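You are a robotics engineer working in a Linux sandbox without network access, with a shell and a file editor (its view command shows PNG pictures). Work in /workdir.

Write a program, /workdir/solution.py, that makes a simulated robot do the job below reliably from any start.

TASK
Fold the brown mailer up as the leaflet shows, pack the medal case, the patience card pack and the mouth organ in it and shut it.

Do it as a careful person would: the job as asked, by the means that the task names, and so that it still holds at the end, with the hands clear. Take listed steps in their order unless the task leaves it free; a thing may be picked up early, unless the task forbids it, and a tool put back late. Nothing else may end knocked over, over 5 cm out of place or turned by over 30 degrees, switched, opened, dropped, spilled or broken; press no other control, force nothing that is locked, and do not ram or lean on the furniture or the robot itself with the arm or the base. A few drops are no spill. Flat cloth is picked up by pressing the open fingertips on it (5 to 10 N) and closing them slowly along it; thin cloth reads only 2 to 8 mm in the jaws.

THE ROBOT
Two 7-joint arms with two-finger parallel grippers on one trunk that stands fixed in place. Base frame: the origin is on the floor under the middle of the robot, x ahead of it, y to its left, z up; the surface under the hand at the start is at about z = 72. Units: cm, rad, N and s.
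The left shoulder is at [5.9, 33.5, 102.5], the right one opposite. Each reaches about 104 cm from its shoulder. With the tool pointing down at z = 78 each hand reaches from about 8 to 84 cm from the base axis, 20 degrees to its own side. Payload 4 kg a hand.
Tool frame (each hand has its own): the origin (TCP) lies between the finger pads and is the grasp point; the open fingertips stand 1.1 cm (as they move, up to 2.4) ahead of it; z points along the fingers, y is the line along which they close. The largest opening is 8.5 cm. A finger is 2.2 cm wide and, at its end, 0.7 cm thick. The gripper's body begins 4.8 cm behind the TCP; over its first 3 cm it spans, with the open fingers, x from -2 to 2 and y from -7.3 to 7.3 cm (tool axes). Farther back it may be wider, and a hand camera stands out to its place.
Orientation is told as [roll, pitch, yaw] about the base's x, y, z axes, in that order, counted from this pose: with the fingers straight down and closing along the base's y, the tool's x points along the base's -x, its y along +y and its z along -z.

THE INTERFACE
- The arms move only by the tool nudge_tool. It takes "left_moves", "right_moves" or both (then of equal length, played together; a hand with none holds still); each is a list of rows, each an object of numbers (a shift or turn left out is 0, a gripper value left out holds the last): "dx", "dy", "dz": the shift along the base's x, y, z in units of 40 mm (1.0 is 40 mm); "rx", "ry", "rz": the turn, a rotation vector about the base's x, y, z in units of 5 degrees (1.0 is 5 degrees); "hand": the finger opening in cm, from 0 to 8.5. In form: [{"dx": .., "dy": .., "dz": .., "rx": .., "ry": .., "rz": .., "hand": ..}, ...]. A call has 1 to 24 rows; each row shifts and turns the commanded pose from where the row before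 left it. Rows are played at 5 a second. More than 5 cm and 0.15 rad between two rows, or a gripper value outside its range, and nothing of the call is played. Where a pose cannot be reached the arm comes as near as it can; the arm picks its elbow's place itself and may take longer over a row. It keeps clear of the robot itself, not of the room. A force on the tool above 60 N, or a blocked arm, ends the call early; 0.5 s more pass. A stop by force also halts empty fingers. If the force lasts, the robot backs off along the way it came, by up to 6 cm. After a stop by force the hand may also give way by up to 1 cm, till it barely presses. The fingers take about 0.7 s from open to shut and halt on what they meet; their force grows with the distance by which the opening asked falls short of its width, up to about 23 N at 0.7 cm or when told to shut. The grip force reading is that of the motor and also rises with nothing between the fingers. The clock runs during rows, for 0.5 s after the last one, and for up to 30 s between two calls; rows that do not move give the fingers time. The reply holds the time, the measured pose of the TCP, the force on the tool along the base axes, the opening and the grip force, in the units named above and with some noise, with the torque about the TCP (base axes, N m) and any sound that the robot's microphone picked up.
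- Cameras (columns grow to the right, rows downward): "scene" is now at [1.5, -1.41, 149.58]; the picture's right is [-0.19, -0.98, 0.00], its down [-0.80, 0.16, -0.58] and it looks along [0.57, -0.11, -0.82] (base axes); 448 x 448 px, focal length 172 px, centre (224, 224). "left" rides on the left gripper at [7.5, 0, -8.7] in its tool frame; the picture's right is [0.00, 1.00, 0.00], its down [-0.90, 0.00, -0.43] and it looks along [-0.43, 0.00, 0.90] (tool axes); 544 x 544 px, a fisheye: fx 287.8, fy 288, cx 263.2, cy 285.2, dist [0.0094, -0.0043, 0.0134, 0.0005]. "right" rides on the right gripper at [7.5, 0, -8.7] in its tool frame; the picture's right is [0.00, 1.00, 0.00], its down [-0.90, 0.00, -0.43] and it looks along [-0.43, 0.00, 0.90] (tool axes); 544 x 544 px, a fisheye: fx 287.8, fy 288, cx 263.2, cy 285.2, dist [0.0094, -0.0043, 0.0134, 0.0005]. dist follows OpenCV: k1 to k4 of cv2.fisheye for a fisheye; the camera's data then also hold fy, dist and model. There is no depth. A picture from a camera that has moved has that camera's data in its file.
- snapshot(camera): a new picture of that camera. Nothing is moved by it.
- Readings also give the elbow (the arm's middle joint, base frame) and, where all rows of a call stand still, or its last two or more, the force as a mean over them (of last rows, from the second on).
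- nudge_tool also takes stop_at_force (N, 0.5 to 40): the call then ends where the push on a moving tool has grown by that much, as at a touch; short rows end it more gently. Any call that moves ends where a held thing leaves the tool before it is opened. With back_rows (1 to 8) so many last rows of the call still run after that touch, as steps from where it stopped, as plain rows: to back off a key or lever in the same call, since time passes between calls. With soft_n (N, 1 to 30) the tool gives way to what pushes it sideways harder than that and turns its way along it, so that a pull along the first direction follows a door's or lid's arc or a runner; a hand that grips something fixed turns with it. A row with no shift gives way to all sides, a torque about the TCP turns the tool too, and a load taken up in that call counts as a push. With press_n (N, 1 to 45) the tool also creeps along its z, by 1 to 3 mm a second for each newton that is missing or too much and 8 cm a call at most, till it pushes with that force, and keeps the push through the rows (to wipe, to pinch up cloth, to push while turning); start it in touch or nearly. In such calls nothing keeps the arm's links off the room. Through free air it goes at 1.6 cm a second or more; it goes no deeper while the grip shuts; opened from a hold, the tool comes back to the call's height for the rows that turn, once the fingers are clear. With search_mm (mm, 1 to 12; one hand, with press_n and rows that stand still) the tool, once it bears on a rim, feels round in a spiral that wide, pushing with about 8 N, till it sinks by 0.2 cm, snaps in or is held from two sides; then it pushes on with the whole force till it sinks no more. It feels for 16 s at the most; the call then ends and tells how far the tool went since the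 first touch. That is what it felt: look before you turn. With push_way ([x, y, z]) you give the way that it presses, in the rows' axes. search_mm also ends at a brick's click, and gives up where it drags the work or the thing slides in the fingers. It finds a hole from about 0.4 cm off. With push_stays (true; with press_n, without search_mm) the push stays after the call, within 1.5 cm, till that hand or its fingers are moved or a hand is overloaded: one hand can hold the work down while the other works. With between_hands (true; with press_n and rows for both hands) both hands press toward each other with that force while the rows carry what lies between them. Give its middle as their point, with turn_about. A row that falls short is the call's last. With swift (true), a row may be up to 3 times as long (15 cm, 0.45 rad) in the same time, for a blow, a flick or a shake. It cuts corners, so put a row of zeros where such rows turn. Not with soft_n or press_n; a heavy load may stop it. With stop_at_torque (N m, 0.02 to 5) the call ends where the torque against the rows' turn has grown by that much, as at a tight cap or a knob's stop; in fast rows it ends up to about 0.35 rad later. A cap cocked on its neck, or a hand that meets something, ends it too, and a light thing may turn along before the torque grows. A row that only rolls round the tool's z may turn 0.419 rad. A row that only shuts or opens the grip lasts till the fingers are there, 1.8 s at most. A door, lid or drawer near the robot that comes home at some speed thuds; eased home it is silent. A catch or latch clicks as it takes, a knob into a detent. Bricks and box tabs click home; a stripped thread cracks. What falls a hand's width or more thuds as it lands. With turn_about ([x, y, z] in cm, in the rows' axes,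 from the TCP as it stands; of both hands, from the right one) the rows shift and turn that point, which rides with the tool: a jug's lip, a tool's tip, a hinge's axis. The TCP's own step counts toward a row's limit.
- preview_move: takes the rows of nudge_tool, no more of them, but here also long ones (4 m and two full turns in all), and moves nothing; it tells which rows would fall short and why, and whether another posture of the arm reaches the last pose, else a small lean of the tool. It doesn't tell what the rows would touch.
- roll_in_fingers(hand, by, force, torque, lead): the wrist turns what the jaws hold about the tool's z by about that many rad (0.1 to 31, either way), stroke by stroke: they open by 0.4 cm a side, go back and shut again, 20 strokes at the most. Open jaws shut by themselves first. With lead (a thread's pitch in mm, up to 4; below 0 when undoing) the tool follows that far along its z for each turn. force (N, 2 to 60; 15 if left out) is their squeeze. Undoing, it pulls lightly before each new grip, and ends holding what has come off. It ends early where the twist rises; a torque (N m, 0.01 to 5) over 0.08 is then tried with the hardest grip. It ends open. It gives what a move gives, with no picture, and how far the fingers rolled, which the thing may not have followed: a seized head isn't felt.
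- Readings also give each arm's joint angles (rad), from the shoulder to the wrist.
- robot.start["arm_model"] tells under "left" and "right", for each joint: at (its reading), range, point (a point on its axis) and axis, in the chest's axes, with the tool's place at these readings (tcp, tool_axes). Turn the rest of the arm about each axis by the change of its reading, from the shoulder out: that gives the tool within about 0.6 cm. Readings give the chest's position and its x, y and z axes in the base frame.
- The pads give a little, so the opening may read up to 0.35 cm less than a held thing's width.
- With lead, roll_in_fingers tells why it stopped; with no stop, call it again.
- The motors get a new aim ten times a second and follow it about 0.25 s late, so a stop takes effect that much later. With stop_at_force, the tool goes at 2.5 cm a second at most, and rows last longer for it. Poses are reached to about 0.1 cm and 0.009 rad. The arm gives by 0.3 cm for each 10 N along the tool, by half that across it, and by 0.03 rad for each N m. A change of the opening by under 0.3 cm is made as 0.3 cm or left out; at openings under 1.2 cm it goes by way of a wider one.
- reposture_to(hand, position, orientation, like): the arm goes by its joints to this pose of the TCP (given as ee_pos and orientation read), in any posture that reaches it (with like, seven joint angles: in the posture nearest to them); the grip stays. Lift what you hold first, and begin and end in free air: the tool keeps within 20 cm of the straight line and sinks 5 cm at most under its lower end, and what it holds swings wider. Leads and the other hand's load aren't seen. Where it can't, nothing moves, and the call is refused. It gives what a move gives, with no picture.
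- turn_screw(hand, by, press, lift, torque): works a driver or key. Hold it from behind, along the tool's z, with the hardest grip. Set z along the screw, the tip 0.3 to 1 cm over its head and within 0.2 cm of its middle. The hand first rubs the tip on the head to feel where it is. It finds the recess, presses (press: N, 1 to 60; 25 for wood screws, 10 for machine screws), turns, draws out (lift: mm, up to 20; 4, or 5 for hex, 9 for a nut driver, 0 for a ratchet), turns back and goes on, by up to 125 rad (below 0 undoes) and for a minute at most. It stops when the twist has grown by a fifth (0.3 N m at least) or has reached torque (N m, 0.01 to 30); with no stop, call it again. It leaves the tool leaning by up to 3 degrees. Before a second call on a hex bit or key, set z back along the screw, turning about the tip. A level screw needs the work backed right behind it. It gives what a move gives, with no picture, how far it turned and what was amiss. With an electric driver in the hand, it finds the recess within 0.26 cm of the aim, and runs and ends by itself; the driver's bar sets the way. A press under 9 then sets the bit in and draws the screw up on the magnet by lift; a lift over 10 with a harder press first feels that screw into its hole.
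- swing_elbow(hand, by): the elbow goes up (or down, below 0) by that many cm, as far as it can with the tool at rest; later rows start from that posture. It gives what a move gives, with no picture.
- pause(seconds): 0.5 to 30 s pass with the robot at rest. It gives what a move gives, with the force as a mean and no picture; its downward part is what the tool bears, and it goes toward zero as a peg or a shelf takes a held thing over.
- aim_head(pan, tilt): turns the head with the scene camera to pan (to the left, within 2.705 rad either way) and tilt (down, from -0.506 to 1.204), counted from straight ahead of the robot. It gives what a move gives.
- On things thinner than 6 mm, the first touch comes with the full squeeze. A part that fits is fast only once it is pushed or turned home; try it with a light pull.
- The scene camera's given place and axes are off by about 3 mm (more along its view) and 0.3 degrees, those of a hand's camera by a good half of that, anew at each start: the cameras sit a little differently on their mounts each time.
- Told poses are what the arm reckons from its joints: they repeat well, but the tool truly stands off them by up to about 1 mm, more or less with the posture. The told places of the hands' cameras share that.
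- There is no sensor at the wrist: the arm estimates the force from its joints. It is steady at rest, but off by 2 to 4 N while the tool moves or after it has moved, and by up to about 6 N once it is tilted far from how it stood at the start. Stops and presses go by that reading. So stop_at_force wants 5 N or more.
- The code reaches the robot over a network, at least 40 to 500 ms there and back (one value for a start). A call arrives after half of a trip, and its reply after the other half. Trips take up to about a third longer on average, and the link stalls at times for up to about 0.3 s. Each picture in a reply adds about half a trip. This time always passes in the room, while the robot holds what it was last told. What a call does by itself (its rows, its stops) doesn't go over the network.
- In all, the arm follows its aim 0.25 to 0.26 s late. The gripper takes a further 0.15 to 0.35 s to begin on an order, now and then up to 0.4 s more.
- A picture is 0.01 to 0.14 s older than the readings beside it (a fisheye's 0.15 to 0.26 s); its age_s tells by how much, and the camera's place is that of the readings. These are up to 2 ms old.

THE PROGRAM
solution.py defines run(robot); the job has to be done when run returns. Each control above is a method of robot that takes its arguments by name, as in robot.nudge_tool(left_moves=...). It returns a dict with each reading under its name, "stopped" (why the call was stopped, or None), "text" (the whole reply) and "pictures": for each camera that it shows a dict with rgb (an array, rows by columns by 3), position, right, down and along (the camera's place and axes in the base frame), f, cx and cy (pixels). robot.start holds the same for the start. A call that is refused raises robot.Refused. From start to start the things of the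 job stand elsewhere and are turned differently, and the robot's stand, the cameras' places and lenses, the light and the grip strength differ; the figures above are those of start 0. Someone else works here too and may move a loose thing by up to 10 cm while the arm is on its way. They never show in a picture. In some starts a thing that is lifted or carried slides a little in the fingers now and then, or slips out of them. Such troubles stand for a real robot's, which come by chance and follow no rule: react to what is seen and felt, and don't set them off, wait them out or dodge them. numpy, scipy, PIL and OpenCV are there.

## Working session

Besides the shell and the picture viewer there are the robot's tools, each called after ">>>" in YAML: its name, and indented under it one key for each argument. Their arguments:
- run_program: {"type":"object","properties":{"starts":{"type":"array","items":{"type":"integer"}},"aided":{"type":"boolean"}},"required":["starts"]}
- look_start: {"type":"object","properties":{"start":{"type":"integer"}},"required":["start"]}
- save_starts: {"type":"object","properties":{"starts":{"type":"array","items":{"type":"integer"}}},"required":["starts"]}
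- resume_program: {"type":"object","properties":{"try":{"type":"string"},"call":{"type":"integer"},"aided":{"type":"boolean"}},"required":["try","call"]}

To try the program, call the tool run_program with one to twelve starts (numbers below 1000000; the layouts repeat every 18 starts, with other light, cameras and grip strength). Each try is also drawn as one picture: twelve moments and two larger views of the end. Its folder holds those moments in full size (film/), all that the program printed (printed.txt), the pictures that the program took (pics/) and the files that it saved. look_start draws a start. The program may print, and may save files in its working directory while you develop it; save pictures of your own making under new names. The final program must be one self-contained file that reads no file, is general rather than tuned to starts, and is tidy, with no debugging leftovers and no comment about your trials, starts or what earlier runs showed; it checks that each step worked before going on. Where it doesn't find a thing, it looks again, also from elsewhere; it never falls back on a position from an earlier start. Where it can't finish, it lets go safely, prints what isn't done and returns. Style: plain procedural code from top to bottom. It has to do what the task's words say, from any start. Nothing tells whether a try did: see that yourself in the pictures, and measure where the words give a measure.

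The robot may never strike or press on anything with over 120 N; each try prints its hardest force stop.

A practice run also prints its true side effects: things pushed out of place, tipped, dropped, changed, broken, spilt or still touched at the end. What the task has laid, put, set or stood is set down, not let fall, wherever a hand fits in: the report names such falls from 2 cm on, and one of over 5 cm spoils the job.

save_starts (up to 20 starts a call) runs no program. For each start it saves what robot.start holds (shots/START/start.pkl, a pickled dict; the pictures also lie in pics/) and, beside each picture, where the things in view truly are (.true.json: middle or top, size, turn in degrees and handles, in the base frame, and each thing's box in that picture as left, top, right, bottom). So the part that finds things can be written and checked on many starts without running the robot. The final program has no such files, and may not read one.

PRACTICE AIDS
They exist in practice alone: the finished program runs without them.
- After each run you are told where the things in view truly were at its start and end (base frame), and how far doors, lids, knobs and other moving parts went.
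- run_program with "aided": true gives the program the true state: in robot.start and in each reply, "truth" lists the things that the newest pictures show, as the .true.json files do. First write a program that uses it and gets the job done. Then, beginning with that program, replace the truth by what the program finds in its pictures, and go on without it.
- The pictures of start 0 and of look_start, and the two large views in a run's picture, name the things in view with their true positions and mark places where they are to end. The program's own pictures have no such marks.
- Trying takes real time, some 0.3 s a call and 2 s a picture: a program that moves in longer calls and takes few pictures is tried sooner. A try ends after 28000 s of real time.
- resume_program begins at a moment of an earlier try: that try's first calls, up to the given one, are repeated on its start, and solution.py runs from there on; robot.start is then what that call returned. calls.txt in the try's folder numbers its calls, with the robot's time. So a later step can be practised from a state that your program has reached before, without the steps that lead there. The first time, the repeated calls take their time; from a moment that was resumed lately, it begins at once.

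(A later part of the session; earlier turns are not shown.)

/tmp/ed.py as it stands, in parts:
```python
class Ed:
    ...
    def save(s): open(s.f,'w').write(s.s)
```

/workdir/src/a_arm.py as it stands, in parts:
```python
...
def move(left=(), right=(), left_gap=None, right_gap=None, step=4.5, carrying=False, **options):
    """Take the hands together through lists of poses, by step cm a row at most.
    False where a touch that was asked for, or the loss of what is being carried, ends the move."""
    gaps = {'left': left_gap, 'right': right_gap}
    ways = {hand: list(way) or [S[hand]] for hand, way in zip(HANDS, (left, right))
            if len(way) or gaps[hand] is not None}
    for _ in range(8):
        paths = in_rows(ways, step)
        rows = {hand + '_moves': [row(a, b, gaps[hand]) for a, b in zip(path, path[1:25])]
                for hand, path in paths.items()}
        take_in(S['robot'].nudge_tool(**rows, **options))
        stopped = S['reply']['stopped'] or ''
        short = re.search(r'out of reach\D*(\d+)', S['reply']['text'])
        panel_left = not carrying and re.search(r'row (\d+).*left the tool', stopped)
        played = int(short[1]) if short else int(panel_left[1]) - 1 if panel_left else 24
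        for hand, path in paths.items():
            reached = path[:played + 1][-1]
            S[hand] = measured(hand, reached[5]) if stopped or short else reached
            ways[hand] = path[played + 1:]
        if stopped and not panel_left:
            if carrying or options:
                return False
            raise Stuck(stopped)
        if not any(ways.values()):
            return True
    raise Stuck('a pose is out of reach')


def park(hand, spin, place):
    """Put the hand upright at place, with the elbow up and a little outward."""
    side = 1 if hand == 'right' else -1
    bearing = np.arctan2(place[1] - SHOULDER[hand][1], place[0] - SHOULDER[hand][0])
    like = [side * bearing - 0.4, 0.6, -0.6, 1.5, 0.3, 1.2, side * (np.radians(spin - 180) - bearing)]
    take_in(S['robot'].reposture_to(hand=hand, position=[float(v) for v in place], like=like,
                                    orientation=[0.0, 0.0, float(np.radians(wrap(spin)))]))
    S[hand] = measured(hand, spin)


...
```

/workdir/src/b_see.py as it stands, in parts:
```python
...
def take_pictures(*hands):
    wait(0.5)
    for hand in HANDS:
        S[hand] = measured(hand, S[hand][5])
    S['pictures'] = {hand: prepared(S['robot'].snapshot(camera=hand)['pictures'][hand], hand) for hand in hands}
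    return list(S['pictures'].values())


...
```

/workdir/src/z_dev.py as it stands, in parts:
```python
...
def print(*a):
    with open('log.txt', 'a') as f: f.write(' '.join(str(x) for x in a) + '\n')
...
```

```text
truly, at the start (base frame, cm): brown mailer middle [56.6, 16.0, 72.1], turned -105.0 degrees; medal case middle [61.2, -18.1, 74.0], turned 77.0 degrees; brown mailer inside top [57.0, 15.9, 72.3], turned -105.0 degrees; patience card pack middle [70.9, -20.2, 74.0], turned 63.0 degrees; mouth organ middle [79.8, -23.5, 74.1], turned 79.0 degrees; brown mailer front wall middle [47.4, 18.4, 72.1], turned to 0.0 degrees (shut 90.0, open 0.0); brown mailer left front ear middle [50.6, 30.1, 72.1], turned to -0.0 degrees (shut 90.0, open 0.0); brown mailer left outer wall middle [60.0, 29.0, 72.1], turned to -0.0 degrees (shut 90.0, open 0.0); brown mailer left wall top middle [61.1, 32.9, 72.1], turned to 0.0 degrees (shut 90.0, open 0.0); brown mailer right front ear middle [44.4, 6.6, 72.1], turned to -0.0 degrees (shut 90.0, open 0.0); brown mailer back wall middle [65.8, 13.5, 72.1], turned to -0.0 degrees (shut 90.0, open 0.0); brown mailer right outer wall middle [53.1, 2.9, 72.1], turned to -0.0 degrees (shut 90.0, open 0.0); brown mailer left inner wall middle [62.1, 36.7, 72.1], turned to 0.0 degrees (shut 90.0, open 0.0); brown mailer left back ear middle [68.8, 25.3, 72.1], turned to 0.0 degrees (shut 90.0, open 0.0); yellow job board middle [70.7, -20.7, 72.6], turned 73.0 degrees; brown mailer right wall top middle [52.1, -0.9, 72.1], turned to 0.0 degrees (shut 90.0, open 0.0)
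truly, at the end (base frame, cm): brown mailer left wall top middle [48.5, 29.5, 79.5], turned to 89.4 degrees (shut 90.0, open 0.0); brown mailer left outer wall middle [48.5, 29.8, 75.8], turned to 89.6 degrees (shut 90.0, open 0.0); brown mailer left lid wing middle [48.7, 28.4, 76.5], turned to 94.7 degrees (shut 90.0, open 0.0); brown mailer lid middle [48.6, 20.0, 79.2], turned to 90.9 degrees (shut 90.0, open 0.0); brown mailer front wall middle [42.6, 19.9, 75.8], turned to 89.3 degrees (shut 90.0, open 0.0); brown mailer back wall middle [54.4, 20.0, 75.8], turned to 91.0 degrees (shut 90.0, open 0.0); brown mailer right wall top middle [48.6, 10.4, 79.5], turned to 85.2 degrees (shut 90.0, open 0.0); brown mailer right inner wall middle [48.6, 10.8, 75.9], turned to 94.2 degrees (shut 90.0, open 0.0); brown mailer right outer wall middle [48.6, 10.1, 75.8], turned to 89.6 degrees (shut 90.0, open 0.0); yellow job board middle [70.7, -20.7, 72.6], turned 73.0 degrees
truly, parts that move: brown mailer front wall turns from 90 (shut) to 0 (open) degrees: 0 at the start, 0 to 155.1 on the way, 89.3 at the end; brown mailer left front ear turns from 90 (shut) to 0 (open) degrees: -0 at the start, -57.7 to 146 on the way, 89.5 at the end; brown mailer left outer wall turns from 90 (shut) to 0 (open) degrees: -0 at the start, -0.1 to 90 on the way, 89.6 at the end; brown mailer left wall top turns from 90 (shut) to 0 (open) degrees: 0 at the start, 0 to 98.5 on the way, 89.4 at the end; brown mailer right front ear turns from 90 (shut) to 0 (open) degrees: -0 at the start, -57.7 to 150.2 on the way, 89.5 at the end; brown mailer back wall turns from 90 (shut) to 0 (open) degrees: -0 at the start, -0 to 134.6 on the way, 91 at the end; brown mailer right outer wall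 turns from 90 (shut) to 0 (open) degrees: -0 at the start, -0 to 90.1 on the way, 89.6 at the end; brown mailer left inner wall turns from 90 (shut) to 0 (open) degrees: 0 at the start, 0 to 105 on the way, 90 at the end
Try 1 failed: the patience card pack has slipped from the fingers.
Try 2 failed: a pose is out of reach.
The mailer is folded, packed and shut.

start 64: the program ran to its end; ended at 627 s after 287 calls; force stops 0; side effects: none; picture: runs/070_start64/film.png
truly, at the start (base frame, cm): brown mailer middle [57.8, 9.6, 72.1], turned -71.0 degrees; medal case middle [61.2, -31.9, 74.0], turned 115.0 degrees; brown mailer inside top [58.2, 9.7, 72.3], turned -71.0 degrees; patience card pack middle [70.0, -27.6, 74.0], turned 101.0 degrees; mouth organ middle [79.1, -24.7, 74.1], turned 117.0 degrees; brown mailer left front ear middle [45.0, 18.0, 72.1], turned to -0.0 degrees (shut 90.0, open 0.0); brown mailer front wall middle [48.8, 6.5, 72.1], turned to 0.0 degrees (shut 90.0, open 0.0); brown mailer left outer wall middle [53.5, 22.3, 72.1], turned to -0.0 degrees (shut 90.0, open 0.0); brown mailer left wall top middle [52.2, 26.1, 72.1], turned to 0.0 degrees (shut 90.0, open 0.0); brown mailer left inner wall middle [50.9, 29.8, 72.1], turned to 0.0 degrees (shut 90.0, open 0.0); brown mailer right front ear middle [52.9, -5.0, 72.1], turned to -0.0 degrees (shut 90.0, open 0.0); brown mailer left back ear middle [62.8, 24.1, 72.1], turned to 0.0 degrees (shut 90.0, open 0.0); yellow job board middle [70.2, -28.1, 72.6], turned 111.0 degrees; brown mailer back wall middle [66.9, 12.6, 72.1], turned to -0.0 degrees (shut 90.0, open 0.0); brown mailer right outer wall middle [62.2, -3.2, 72.1], turned to -0.0 degrees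 (shut 90.0, open 0.0); brown mailer right inner wall middle [64.8, -10.7, 72.1], turned to 0.0 degrees (shut 90.0, open 0.0)
truly, at the end (base frame, cm): brown mailer left wall top middle [50.0, 29.9, 79.5], turned to 84.8 degrees (shut 90.0, open 0.0); brown mailer left outer wall middle [50.0, 30.3, 75.8], turned to 89.6 degrees (shut 90.0, open 0.0); brown mailer left lid wing middle [50.2, 29.0, 76.5], turned to 93.1 degrees (shut 90.0, open 0.0); brown mailer lid middle [50.2, 20.4, 79.2], turned to 91.3 degrees (shut 90.0, open 0.0); brown mailer front wall middle [44.2, 20.3, 75.8], turned to 89.3 degrees (shut 90.0, open 0.0); brown mailer back wall middle [56.0, 20.5, 75.8], turned to 91.0 degrees (shut 90.0, open 0.0); brown mailer right wall top middle [50.3, 10.9, 79.5], turned to 86.2 degrees (shut 90.0, open 0.0); brown mailer right inner wall middle [50.3, 11.3, 75.9], turned to 93.2 degrees (shut 90.0, open 0.0); brown mailer right outer wall middle [50.3, 10.6, 75.8], turned to 89.6 degrees (shut 90.0, open 0.0); yellow job board middle [70.2, -28.1, 72.6], turned 111.0 degrees
truly, parts that move: brown mailer left front ear turns from 90 (shut) to 0 (open) degrees: -0 at the start, -65.9 to 147.3 on the way, 89.5 at the end; brown mailer front wall turns from 90 (shut) to 0 (open) degrees: 0 at the start, 0 to 157.6 on the way, 89.3 at the end; brown mailer left outer wall turns from 90 (shut) to 0 (open) degrees: -0 at the start, -0.1 to 90.2 on the way, 89.6 at the end; brown mailer left wall top turns from 90 (shut) to 0 (open) degrees: 0 at the start, 0 to 99.2 on the way, 84.8 at the end; brown mailer left inner wall turns from 90 (shut) to 0 (open) degrees: 0 at the start, 0 to 110.2 on the way, 94.6 at the end; brown mailer right front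 ear turns from 90 (shut) to 0 (open) degrees: -0 at the start, -65.9 to 151.5 on the way, 89.5 at the end; brown mailer left back ear turns from 90 (shut) to 0 (open) degrees: 0 at the start, -0.4 to 141.2 on the way, 89.5 at the end; brown mailer back wall turns from 90 (shut) to 0 (open) degrees: -0 at the start, -0 to 134.4 on the way, 91 at the end
The mailer is folded, packed and shut.

start 65: the program ran to its end; ended at 695 s after 389 calls; force stops 0; side effects: order harmonica was dropped, not set down; mouth organ was let fall 89 cm into its place; picture: runs/070_start65/film.png
truly, at the start (base frame, cm): brown mailer middle [59.6, 22.3, 72.1], turned -76.0 degrees; medal case middle [50.8, -24.0, 74.0], turned 66.0 degrees; brown mailer inside top [60.0, 22.4, 72.3], turned -76.0 degrees; patience card pack middle [59.8, -27.9, 74.0], turned 52.0 degrees; mouth organ middle [68.0, -32.8, 74.1], turned 68.0 degrees; yellow job board middle [59.6, -28.3, 72.6], turned 62.0 degrees; brown mailer front wall middle [50.4, 20.0, 72.1], turned to 0.0 degrees (shut 90.0, open 0.0); brown mailer left front ear middle [47.5, 31.8, 72.1], turned to -0.0 degrees (shut 90.0, open 0.0); brown mailer left outer wall middle [56.3, 35.4, 72.1], turned to -0.0 degrees (shut 90.0, open 0.0); brown mailer right front ear middle [53.4, 8.3, 72.1], turned to -0.0 degrees (shut 90.0, open 0.0); brown mailer left wall top middle [55.3, 39.3, 72.1], turned to 0.0 degrees (shut 90.0, open 0.0); brown mailer right outer wall middle [62.9, 9.2, 72.1], turned to -0.0 degrees (shut 90.0, open 0.0); brown mailer back wall middle [68.9, 24.6, 72.1], turned to -0.0 degrees (shut 90.0, open 0.0); brown mailer left inner wall middle [54.4, 43.1, 72.1], turned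 to 0.0 degrees (shut 90.0, open 0.0); brown mailer left back ear middle [65.8, 36.4, 72.1], turned to 0.0 degrees (shut 90.0, open 0.0); brown mailer right wall top middle [63.9, 5.4, 72.1], turned to 0.0 degrees (shut 90.0, open 0.0)
truly, at the end (base frame, cm): brown mailer middle [49.3, 19.9, 72.1], turned -90.0 degrees; medal case middle [49.7, 24.6, 73.1], turned -1.0 degrees; brown mailer inside top [49.7, 19.9, 72.3], turned -90.0 degrees; patience card pack middle [49.5, 16.0, 73.1], turned 0.0 degrees; mouth organ middle [-1.9, -16.2, 5.9], turned -11.0 degrees; brown mailer left lid wing middle [55.3, 31.3, 85.2], turned to 0.1 degrees (shut 90.0, open 0.0); brown mailer left wall top middle [49.3, 29.4, 79.5], turned to 88.9 degrees (shut 90.0, open 0.0); brown mailer left front ear middle [46.1, 29.4, 75.7], turned to 89.5 degrees (shut 90.0, open 0.0); brown mailer left outer wall middle [49.3, 29.7, 75.8], turned to 89.6 degrees (shut 90.0, open 0.0); brown mailer left inner wall middle [49.3, 29.0, 75.9], turned to 90.5 degrees (shut 90.0, open 0.0); brown mailer left back ear middle [52.6, 29.4, 75.7], turned to 89.5 degrees (shut 90.0, open 0.0); brown mailer tuck flap middle [55.2, 19.9, 94.2], turned to 1.1 degrees (shut 90.0, open 0.0); brown mailer right lid wing middle [55.2, 8.4, 85.2], turned to 0.1 degrees (shut 90.0, open 0.0); yellow job board middle [59.6, -28.3, 72.6], turned 62.0 degrees; brown mailer lid middle [55.3, 19.9, 85.2], turned to 0.4 degrees (shut 90.0, open 0.0); brown mailer right wall top middle [49.3, 10.4, 79.5], turned to 89.7 degrees (shut 90.0, open 0.0)
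truly, parts that move: brown mailer front wall turns from 90 (shut) to 0 (open) degrees: 0 at the start, 0 to 158.8 on the way, 90.2 at the end; brown mailer left front ear turns from 90 (shut) to 0 (open) degrees: -0 at the start, -70 to 149 on the way, 89.5 at the end; brown mailer left outer wall turns from 90 (shut) to 0 (open) degrees: -0 at the start, -0.1 to 90 on the way, 89.6 at the end; brown mailer right front ear turns from 90 (shut) to 0 (open) degrees: -0 at the start, -70 to 145.2 on the way, 89.5 at the end; brown mailer left wall top turns from 90 (shut) to 0 (open) degrees: 0 at the start, 0 to 98.5 on the way, 88.9 at the end; brown mailer right outer wall turns from 90 (shut) to 0 (open) degrees: -0 at the start, -0 to 90.1 on the way, 89.6 at the end; brown mailer back wall turns from 90 (shut) to 0 (open) degrees: -0 at the start, -0.1 to 134.6 on the way, 89.5 at the end; brown mailer left inner wall turns from 90 (shut) to 0 (open) degrees: 0 at the start, 0 to 108.5 on the way, 90.5 at the end
Try 1 failed: the medal case has slipped from the fingers.
Try 1 failed: the mouth organ is not between the fingers.
Try 2 failed: the mouth organ is not seen in the mailer.
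Try 3 failed: the mouth organ is not between the fingers.
Try 4 failed: the mouth organ is not seen in the mailer.
Stopped: four tries have failed. Not done: packing the mouth organ, the flap, the right wing, the left wing, shutting the lid.

start 66: the program ran to its end; ended at 574 s after 307 calls; force stops 0; side effects: none; picture: runs/070_start66/film.png
truly, at the start (base frame, cm): brown mailer middle [60.1, 23.2, 72.1], turned -67.0 degrees; medal case middle [62.0, -8.2, 74.0], turned -1.0 degrees; brown mailer inside top [60.4, 23.4, 72.3], turned -67.0 degrees; patience card pack middle [62.1, -18.0, 74.0], turned -15.0 degrees; mouth organ middle [60.9, -27.5, 74.1], turned 1.0 degrees; yellow job board middle [61.6, -18.0, 72.6], turned -5.0 degrees; brown mailer front wall middle [51.3, 19.4, 72.1], turned to 0.0 degrees (shut 90.0, open 0.0); brown mailer left front ear middle [46.6, 30.6, 72.1], turned to -0.0 degrees (shut 90.0, open 0.0); brown mailer right front ear middle [56.3, 8.3, 72.1], turned to -0.0 degrees (shut 90.0, open 0.0); brown mailer left outer wall middle [54.7, 35.6, 72.1], turned to -0.0 degrees (shut 90.0, open 0.0); brown mailer left wall top middle [53.1, 39.2, 72.1], turned to 0.0 degrees (shut 90.0, open 0.0); brown mailer right inner wall middle [68.6, 3.6, 72.1], turned to 0.0 degrees (shut 90.0, open 0.0); brown mailer right outer wall middle [65.4, 10.8, 72.1], turned to -0.0 degrees (shut 90.0, open 0.0); brown mailer back wall middle [68.8, 27.0, 72.1], turned to -0.0 degrees (shut 90.0, open 0.0); brown mailer right wall top middle [67.0, 7.2, 72.1], turned to 0.0 degrees (shut 90.0, open 0.0); brown mailer left inner wall middle [51.6, 42.8, 72.1], turned to 0.0 degrees (shut 90.0, open 0.0)
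truly, at the end (base frame, cm): brown mailer left wall top middle [48.7, 29.7, 79.5], turned to 87.6 degrees (shut 90.0, open 0.0); brown mailer left outer wall middle [48.7, 30.0, 75.8], turned to 89.6 degrees (shut 90.0, open 0.0); brown mailer left lid wing middle [48.9, 28.7, 76.5], turned to 93.5 degrees (shut 90.0, open 0.0); brown mailer lid middle [49.0, 20.2, 79.2], turned to 91.3 degrees (shut 90.0, open 0.0); brown mailer front wall middle [43.0, 20.0, 75.8], turned to 89.3 degrees (shut 90.0, open 0.0); brown mailer back wall middle [54.8, 20.3, 75.8], turned to 91.0 degrees (shut 90.0, open 0.0); brown mailer right wall top middle [49.2, 10.7, 79.5], turned to 86.6 degrees (shut 90.0, open 0.0); brown mailer right inner wall middle [49.2, 11.0, 75.9], turned to 92.9 degrees (shut 90.0, open 0.0); brown mailer right outer wall middle [49.2, 10.3, 75.8], turned to 89.6 degrees (shut 90.0, open 0.0); yellow job board middle [61.6, -18.0, 72.6], turned -5.0 degrees
truly, parts that move: brown mailer front wall turns from 90 (shut) to 0 (open) degrees: 0 at the start, 0 to 158.2 on the way, 89.3 at the end; brown mailer left front ear turns from 90 (shut) to 0 (open) degrees: -0 at the start, -68 to 147.2 on the way, 89.5 at the end; brown mailer right front ear turns from 90 (shut) to 0 (open) degrees: -0 at the start, -68 to 146.5 on the way, 89.5 at the end; brown mailer left outer wall turns from 90 (shut) to 0 (open) degrees: -0 at the start, -0.1 to 90 on the way, 89.6 at the end; brown mailer left wall top turns from 90 (shut) to 0 (open) degrees: 0 at the start, 0 to 98.5 on the way, 87.6 at the end; brown mailer right inner wall turns from 90 (shut) to 0 (open) degrees: 0 at the start, 0 to 108.9 on the way, 92.9 at the end; brown mailer right outer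 wall turns from 90 (shut) to 0 (open) degrees: -0 at the start, -0 to 89.9 on the way, 89.6 at the end; brown mailer back wall turns from 90 (shut) to 0 (open) degrees: -0 at the start, -0 to 134.3 on the way, 91 at the end
Try 1 failed: the medal case is not between the fingers.
The mailer is folded, packed and shut.

start 67: the program ran to its end; ended at 631 s after 280 calls; force stops 0; side effects: none; picture: runs/070_start67/film.png
truly, at the start (base frame, cm): brown mailer middle [62.0, 27.9, 72.1], turned -90.0 degrees; medal case middle [68.6, -22.4, 74.0], turned -147.0 degrees; brown mailer inside top [62.4, 27.9, 72.3], turned -90.0 degrees; patience card pack middle [63.1, -14.3, 74.0], turned -161.0 degrees; mouth organ middle [59.0, -5.7, 74.1], turned -145.0 degrees; brown mailer front wall middle [52.5, 27.9, 72.1], turned to 0.0 degrees (shut 90.0, open 0.0); yellow job board middle [63.6, -14.0, 72.6], turned -151.0 degrees; brown mailer left front ear middle [52.7, 40.0, 72.1], turned to -0.0 degrees (shut 90.0, open 0.0); brown mailer right front ear middle [52.6, 15.8, 72.1], turned to -0.0 degrees (shut 90.0, open 0.0); brown mailer right inner wall middle [62.0, 6.5, 72.1], turned to 0.0 degrees (shut 90.0, open 0.0); brown mailer left outer wall middle [62.1, 41.4, 72.1], turned to -0.0 degrees (shut 90.0, open 0.0); brown mailer right outer wall middle [62.0, 14.4, 72.1], turned to -0.0 degrees (shut 90.0, open 0.0); brown mailer right wall top middle [62.0, 10.4, 72.1], turned to 0.0 degrees (shut 90.0, open 0.0); brown mailer left wall top middle [62.1, 45.4, 72.1], turned to 0.0 degrees (shut 90.0, open 0.0); brown mailer back wall middle [71.6, 27.9, 72.1], turned to -0.0 degrees (shut 90.0, open 0.0); brown mailer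 left inner wall middle [62.1, 49.3, 72.1], turned to 0.0 degrees (shut 90.0, open 0.0)
truly, at the end (base frame, cm): brown mailer left wall top middle [48.7, 29.5, 79.5], turned to 89.5 degrees (shut 90.0, open 0.0); brown mailer left outer wall middle [48.7, 29.8, 75.8], turned to 89.6 degrees (shut 90.0, open 0.0); brown mailer lid middle [48.8, 20.0, 79.2], turned to 91.3 degrees (shut 90.0, open 0.0); brown mailer front wall middle [42.8, 19.9, 75.8], turned to 89.2 degrees (shut 90.0, open 0.0); brown mailer right wall top middle [48.8, 10.4, 79.5], turned to 85.6 degrees (shut 90.0, open 0.0); brown mailer right inner wall middle [48.8, 10.8, 75.9], turned to 93.8 degrees (shut 90.0, open 0.0); brown mailer right outer wall middle [48.8, 10.1, 75.8], turned to 89.6 degrees (shut 90.0, open 0.0); yellow job board middle [63.6, -14.0, 72.6], turned -151.0 degrees
truly, parts that move: brown mailer front wall turns from 90 (shut) to 0 (open) degrees: 0 at the start, 0 to 157.4 on the way, 89.2 at the end; brown mailer left front ear turns from 90 (shut) to 0 (open) degrees: -0 at the start, -65.2 to 146.3 on the way, 89.5 at the end; brown mailer right front ear turns from 90 (shut) to 0 (open) degrees: -0 at the start, -65.2 to 149.8 on the way, 89.5 at the end; brown mailer right inner wall turns from 90 (shut) to 0 (open) degrees: 0 at the start, 0 to 110.3 on the way, 93.8 at the end; brown mailer left outer wall turns from 90 (shut) to 0 (open) degrees: -0 at the start, -0.1 to 90 on the way, 89.6 at the end; brown mailer right outer wall turns from 90 (shut) to 0 (open) degrees: -0 at the start, -0 to 90.1 on the way, 89.6 at the end; brown mailer right wall top turns from 90 (shut) to 0 (open) degrees: 0 at the start, 0 to 99 on the way, 85.6 at the end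; brown mailer left wall top turns from 90 (shut) to 0 (open) degrees: 0 at the start, 0 to 98.2 on the way, 89.5 at the end
The mailer is folded, packed and shut.

start 68: the program ran to its end; ended at 603 s after 288 calls; force stops 0; side effects: none; picture: runs/070_start68/film.png
truly, at the start (base frame, cm): brown mailer middle [56.9, 26.2, 72.1], turned -122.0 degrees; medal case middle [73.8, -26.5, 74.0], turned -91.0 degrees; brown mailer inside top [57.2, 26.0, 72.3], turned -122.0 degrees; patience card pack middle [64.0, -26.5, 74.0], turned -105.0 degrees; mouth organ middle [54.5, -25.1, 74.1], turned -89.0 degrees; yellow job board middle [64.0, -26.0, 72.6], turned -95.0 degrees; brown mailer right outer wall middle [49.7, 14.8, 72.1], turned to -0.0 degrees (shut 90.0, open 0.0); brown mailer right wall top middle [47.5, 11.4, 72.1], turned to 0.0 degrees (shut 90.0, open 0.0); brown mailer right front ear middle [42.4, 21.0, 72.1], turned to -0.0 degrees (shut 90.0, open 0.0); brown mailer right back ear middle [58.3, 10.9, 72.1], turned to 0.0 degrees (shut 90.0, open 0.0); brown mailer right inner wall middle [45.4, 8.1, 72.1], turned to 0.0 degrees (shut 90.0, open 0.0); brown mailer front wall middle [48.9, 31.3, 72.1], turned to 0.0 degrees (shut 90.0, open 0.0); brown mailer back wall middle [65.0, 21.1, 72.1], turned to -0.0 degrees (shut 90.0, open 0.0); brown mailer right lid wing middle [66.7, 6.4, 72.1], turned to 0.0 degrees (shut 90.0, open 0.0); brown mailer lid middle [72.9, 16.0, 72.1], turned to -0.0 degrees (shut 90.0, open 0.0); brown mailer left outer wall middle [64.2, 37.6, 72.1], turned to -0.0 degrees (shut 90.0, open 0.0)
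truly, at the end (base frame, cm): brown mailer left wall top middle [49.7, 29.6, 79.5], turned to 89.1 degrees (shut 90.0, open 0.0); brown mailer left outer wall middle [49.7, 29.9, 75.8], turned to 89.6 degrees (shut 90.0, open 0.0); brown mailer lid middle [49.6, 20.0, 79.2], turned to 91.3 degrees (shut 90.0, open 0.0); brown mailer front wall middle [43.7, 20.1, 75.8], turned to 89.3 degrees (shut 90.0, open 0.0); brown mailer back wall middle [55.4, 20.0, 75.8], turned to 91.0 degrees (shut 90.0, open 0.0); brown mailer right wall top middle [49.5, 10.5, 79.5], turned to 87.5 degrees (shut 90.0, open 0.0); brown mailer right inner wall middle [49.5, 10.9, 75.9], turned to 92.0 degrees (shut 90.0, open 0.0); brown mailer right outer wall middle [49.5, 10.2, 75.8], turned to 89.6 degrees (shut 90.0, open 0.0); yellow job board middle [64.0, -26.0, 72.6], turned -95.0 degrees
truly, parts that move: brown mailer right outer wall turns from 90 (shut) to 0 (open) degrees: -0 at the start, -0 to 90.3 on the way, 89.6 at the end; brown mailer right wall top turns from 90 (shut) to 0 (open) degrees: 0 at the start, 0 to 99 on the way, 87.5 at the end; brown mailer right front ear turns from 90 (shut) to 0 (open) degrees: -0 at the start, -64.1 to 144.2 on the way, 89.5 at the end; brown mailer right back ear turns from 90 (shut) to 0 (open) degrees: 0 at the start, -0.4 to 148.1 on the way, 89.5 at the end; brown mailer right inner wall turns from 90 (shut) to 0 (open) degrees: 0 at the start, 0 to 109 on the way, 92 at the end; brown mailer front wall turns from 90 (shut) to 0 (open) degrees: 0 at the start, 0 to 157 on the way, 89.3 at the end; brown mailer back wall turns from 90 (shut) to 0 (open) degrees: -0 at the start, -0 to 134.4 on the way, 91 at the end; brown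 mailer right lid wing turns from 90 (shut) to 0 (open) degrees: 0 at the start, 0 to 167.1 on the way, 96.9 at the end
The mailer is folded, packed and shut.
```

```bash
cd /workdir; cat > dev/rp.py <<'E'
"""sheet of right-camera pictures: run, first index, [count]"""
import sys,glob
from PIL import Image,ImageDraw
d=glob.glob('/workdir/runs/'+sys.argv[1])[0]; n=int(sys.argv[3]) if len(sys.argv)>3 else 12
fs=[f for f in sorted(glob.glob(d+'/pics/*_right.png')) if int(f.split('/')[-1][:3])>=int(sys.argv[2])]
left={int(f.split('/')[-1][:3])+1 for f in glob.glob(d+'/pics/*_left.png')}
if len(sys.argv)<5: fs=[f for f in fs if int(f.split('/')[-1][:3]) not in left]
fs=fs[:n]; W=Image.new('RGB',(4*350,((len(fs)+3)//4)*290))
for i,f in enumerate(fs):
    im=Image.open(f).convert('RGB').crop((40,30,504,414)).resize((350,290)); ImageDraw.Draw(im).text((3,3),f.split('/')[-1],fill='red'); W.paste(im,(i%4*350,i//4*290))
W.save('/tmp/a.png'); print([f.split('/')[-1][:3] for f in fs])
E
python3 dev/rp.py 070_start59 170
```

```text
['185', '188', '213', '216', '242', '245', '270', '273', '299', '302', '305', '308']
```

View /tmp/a.png

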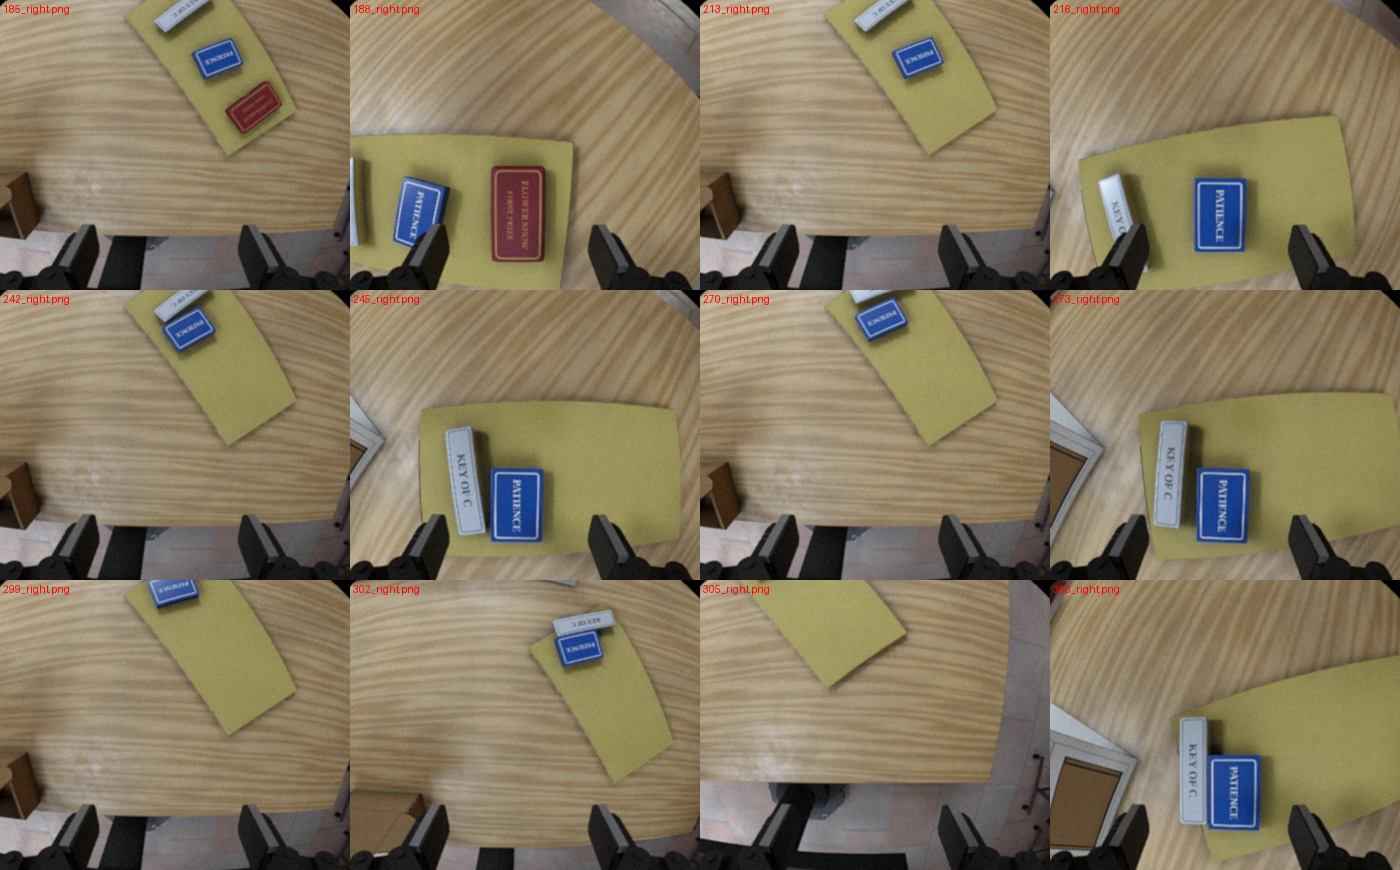

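```bash
cd /workdir; python3 dev/rp.py 070_start61 215 8; cp /tmp/a.png /tmp/b.png; python3 dev/rp.py 070_start63 205 8; python3 - <<'E'
from PIL import Image
a,b=Image.open('/tmp/b.png'),Image.open('/tmp/a.png'); W=Image.new('RGB',(1400,a.size[1]+b.size[1])); W.paste(a,(0,0)); W.paste(b,(0,a.size[1])); W.save('/tmp/a.png')
E
tail -n +225 runs/070_start61/calls.txt | sed 's/nudge_tool/n/; s/snapshot/S/; s/reposture_to/R/; s/pause/p/; s/\.[0-9] s//' | tr '\n' ';'
```

```text
['217', '258', '262', '286', '306']
['215', '218', '244', '264', '328', '331', '356', '359']
225 446 n;226 448 n;227 450 n;228 453 n;229 455 n;230 457 n;231 459 R;232 459 n;233 460 n;234 461 R;235 462 n;236 463 n;237 464 R;238 466 n;239 468 p;240 468 S;241 468 S;242 469 n;243 472 n;244 474 R;245 477 n;246 478 p;247 478 S;248 482 n;249 483 p;250 483 S;251 483 S;252 486 n;253 487 n;254 489 n;255 490 n;256 492 n;257 493 n;258 494 p;259 494 S;260 494 S;261 496 n;262 497 n;263 502 R;264 504 n;265 505 p;266 505 S;267 507 n;268 509 n;269 511 n;270 513 n;271 516 n;272 517 p;273 517 S;274 517 S;275 520 n;276 522 n;277 523 n;278 524 n;279 525 n;280 526 n;281 527 n;282 528 n;283 529 n;284 529 n;285 530 n;286 531 n;287 532 n;288 533 n;289 535 n;290 536 n;291 536 n;292 537 n;293 538 n;294 539 n;295 540 n;296 541 n;297 541 n;298 542 n;299 543 n;300 544 n;301 545 n;302 545 n;303 546 n;304 547 n;305 548 n;306 549 n;307 550 n;308 550 n;309 551 n;310 552 n;311 553 n;312 554 n;
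```

View /tmp/a.png

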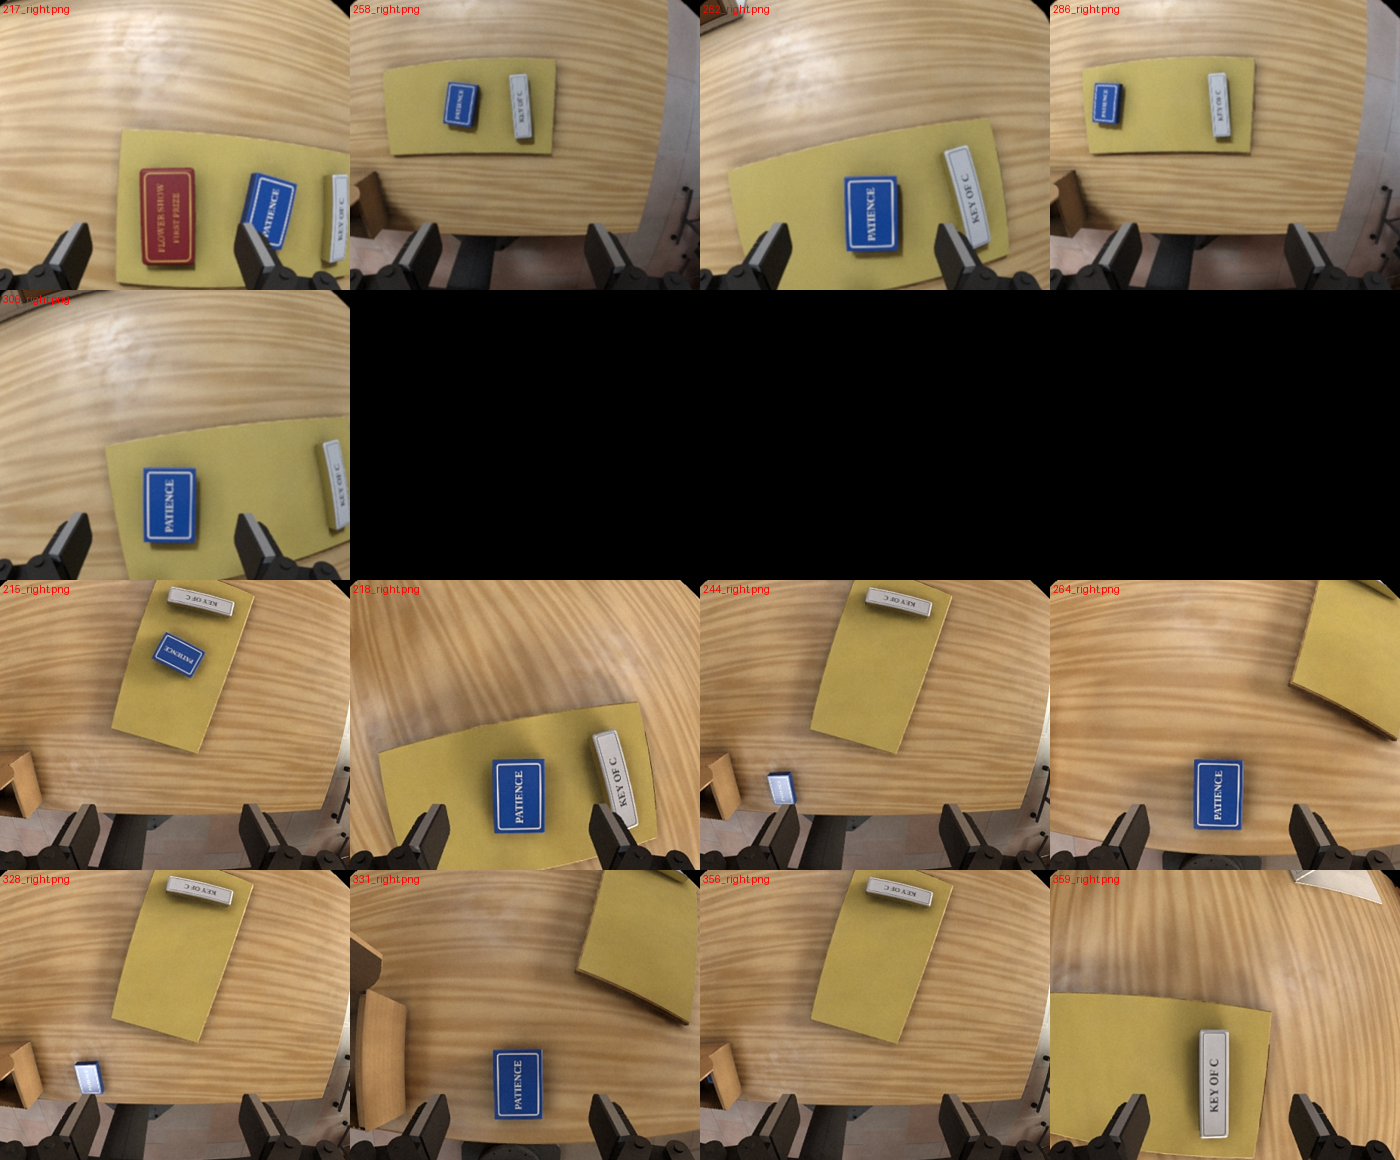

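```bash
cd /workdir; python3 dev/rp.py 070_start65 262 16; tail -n +255 runs/070_start65/calls.txt | sed 's/nudge_tool/n/; s/snapshot/S/; s/reposture_to/R/; s/pause/p/; s/\.[0-9] s//' | awk '{printf "%s%s ", $1,$3}'; echo;  tail -n +190 runs/070_start63/calls.txt | head -110 | sed 's/nudge_tool/n/; s/snapshot/S/; s/reposture_to/R/; s/pause/p/; s/\.[0-9] s//' | awk '{printf "%s%s ", $1,$3}'
```

```text
['276', '279', '304', '307', '331', '334', '337', '340', '344', '370', '373', '376', '379', '382', '407', '410']
255n 256n 257n 258n 259n 260p 261S 262S 263n 264n 265p 266S 267n 268p 269S 270n 271n 272n 273n 274n 275n 276R 277n 278n 279R 280n 281n 282R 283n 284p 285S 286S 287n 288n 289R 290n 291p 292S 293n 294p 295S 296n 297p 298S 299n 300p 301S 302n 303p 304S 305n 306n 307p 308S 309S 310n 311n 312n 313R 314n 315n 316R 317n 318n 319R 320n 321p 322S 323S 324n 325n 326R 327n 328p 329S 330n 331p 332S 333n 334p 335S 336n 337p 338S 339n 340p 341S 342n 343n 344n 345n 346n 347n 348n 349R 350n 351n 352R 353n 354n 355R 356n 357p 358S 359S 360n 361n 362R 363n 364p 365S 366n 367p 368S 369n 370p 371S 372n 373p 374S 375n 376n 377p 378S 379S 380n 381n 382n 383R 384n 385n 386R 387n 388n 389R 
190n 191n 192n 193R 194n 195n 196R 197n 198n 199R 200n 201p 202S 203S 204n 205n 206R 207n 208p 209S 210n 211p 212S 213S 214n 215n 216n 217n 218n 219n 220p 221S 222S 223n 224n 225R 226n 227p 228S 229n 230n 231n 232n 233n 234p 235S 236S 237n 238n 239n 240n 241n 242n 243n 244n 245n 246n 247n 248n 249n 250n 251n 252n 253n 254n 255n 256R 257n 258n 259R 260n 261n 262R 263n 264p 265S 266S 267n 268n 269R 270n 271p 272S 273S 274n 275n 276n 277n 278n 279n 280p 281S 282S 283n 284n 285R 286n 287p 288S 289n 290p 291S 292n 293n 294n 295n 296p 297S 298S 299n 
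```

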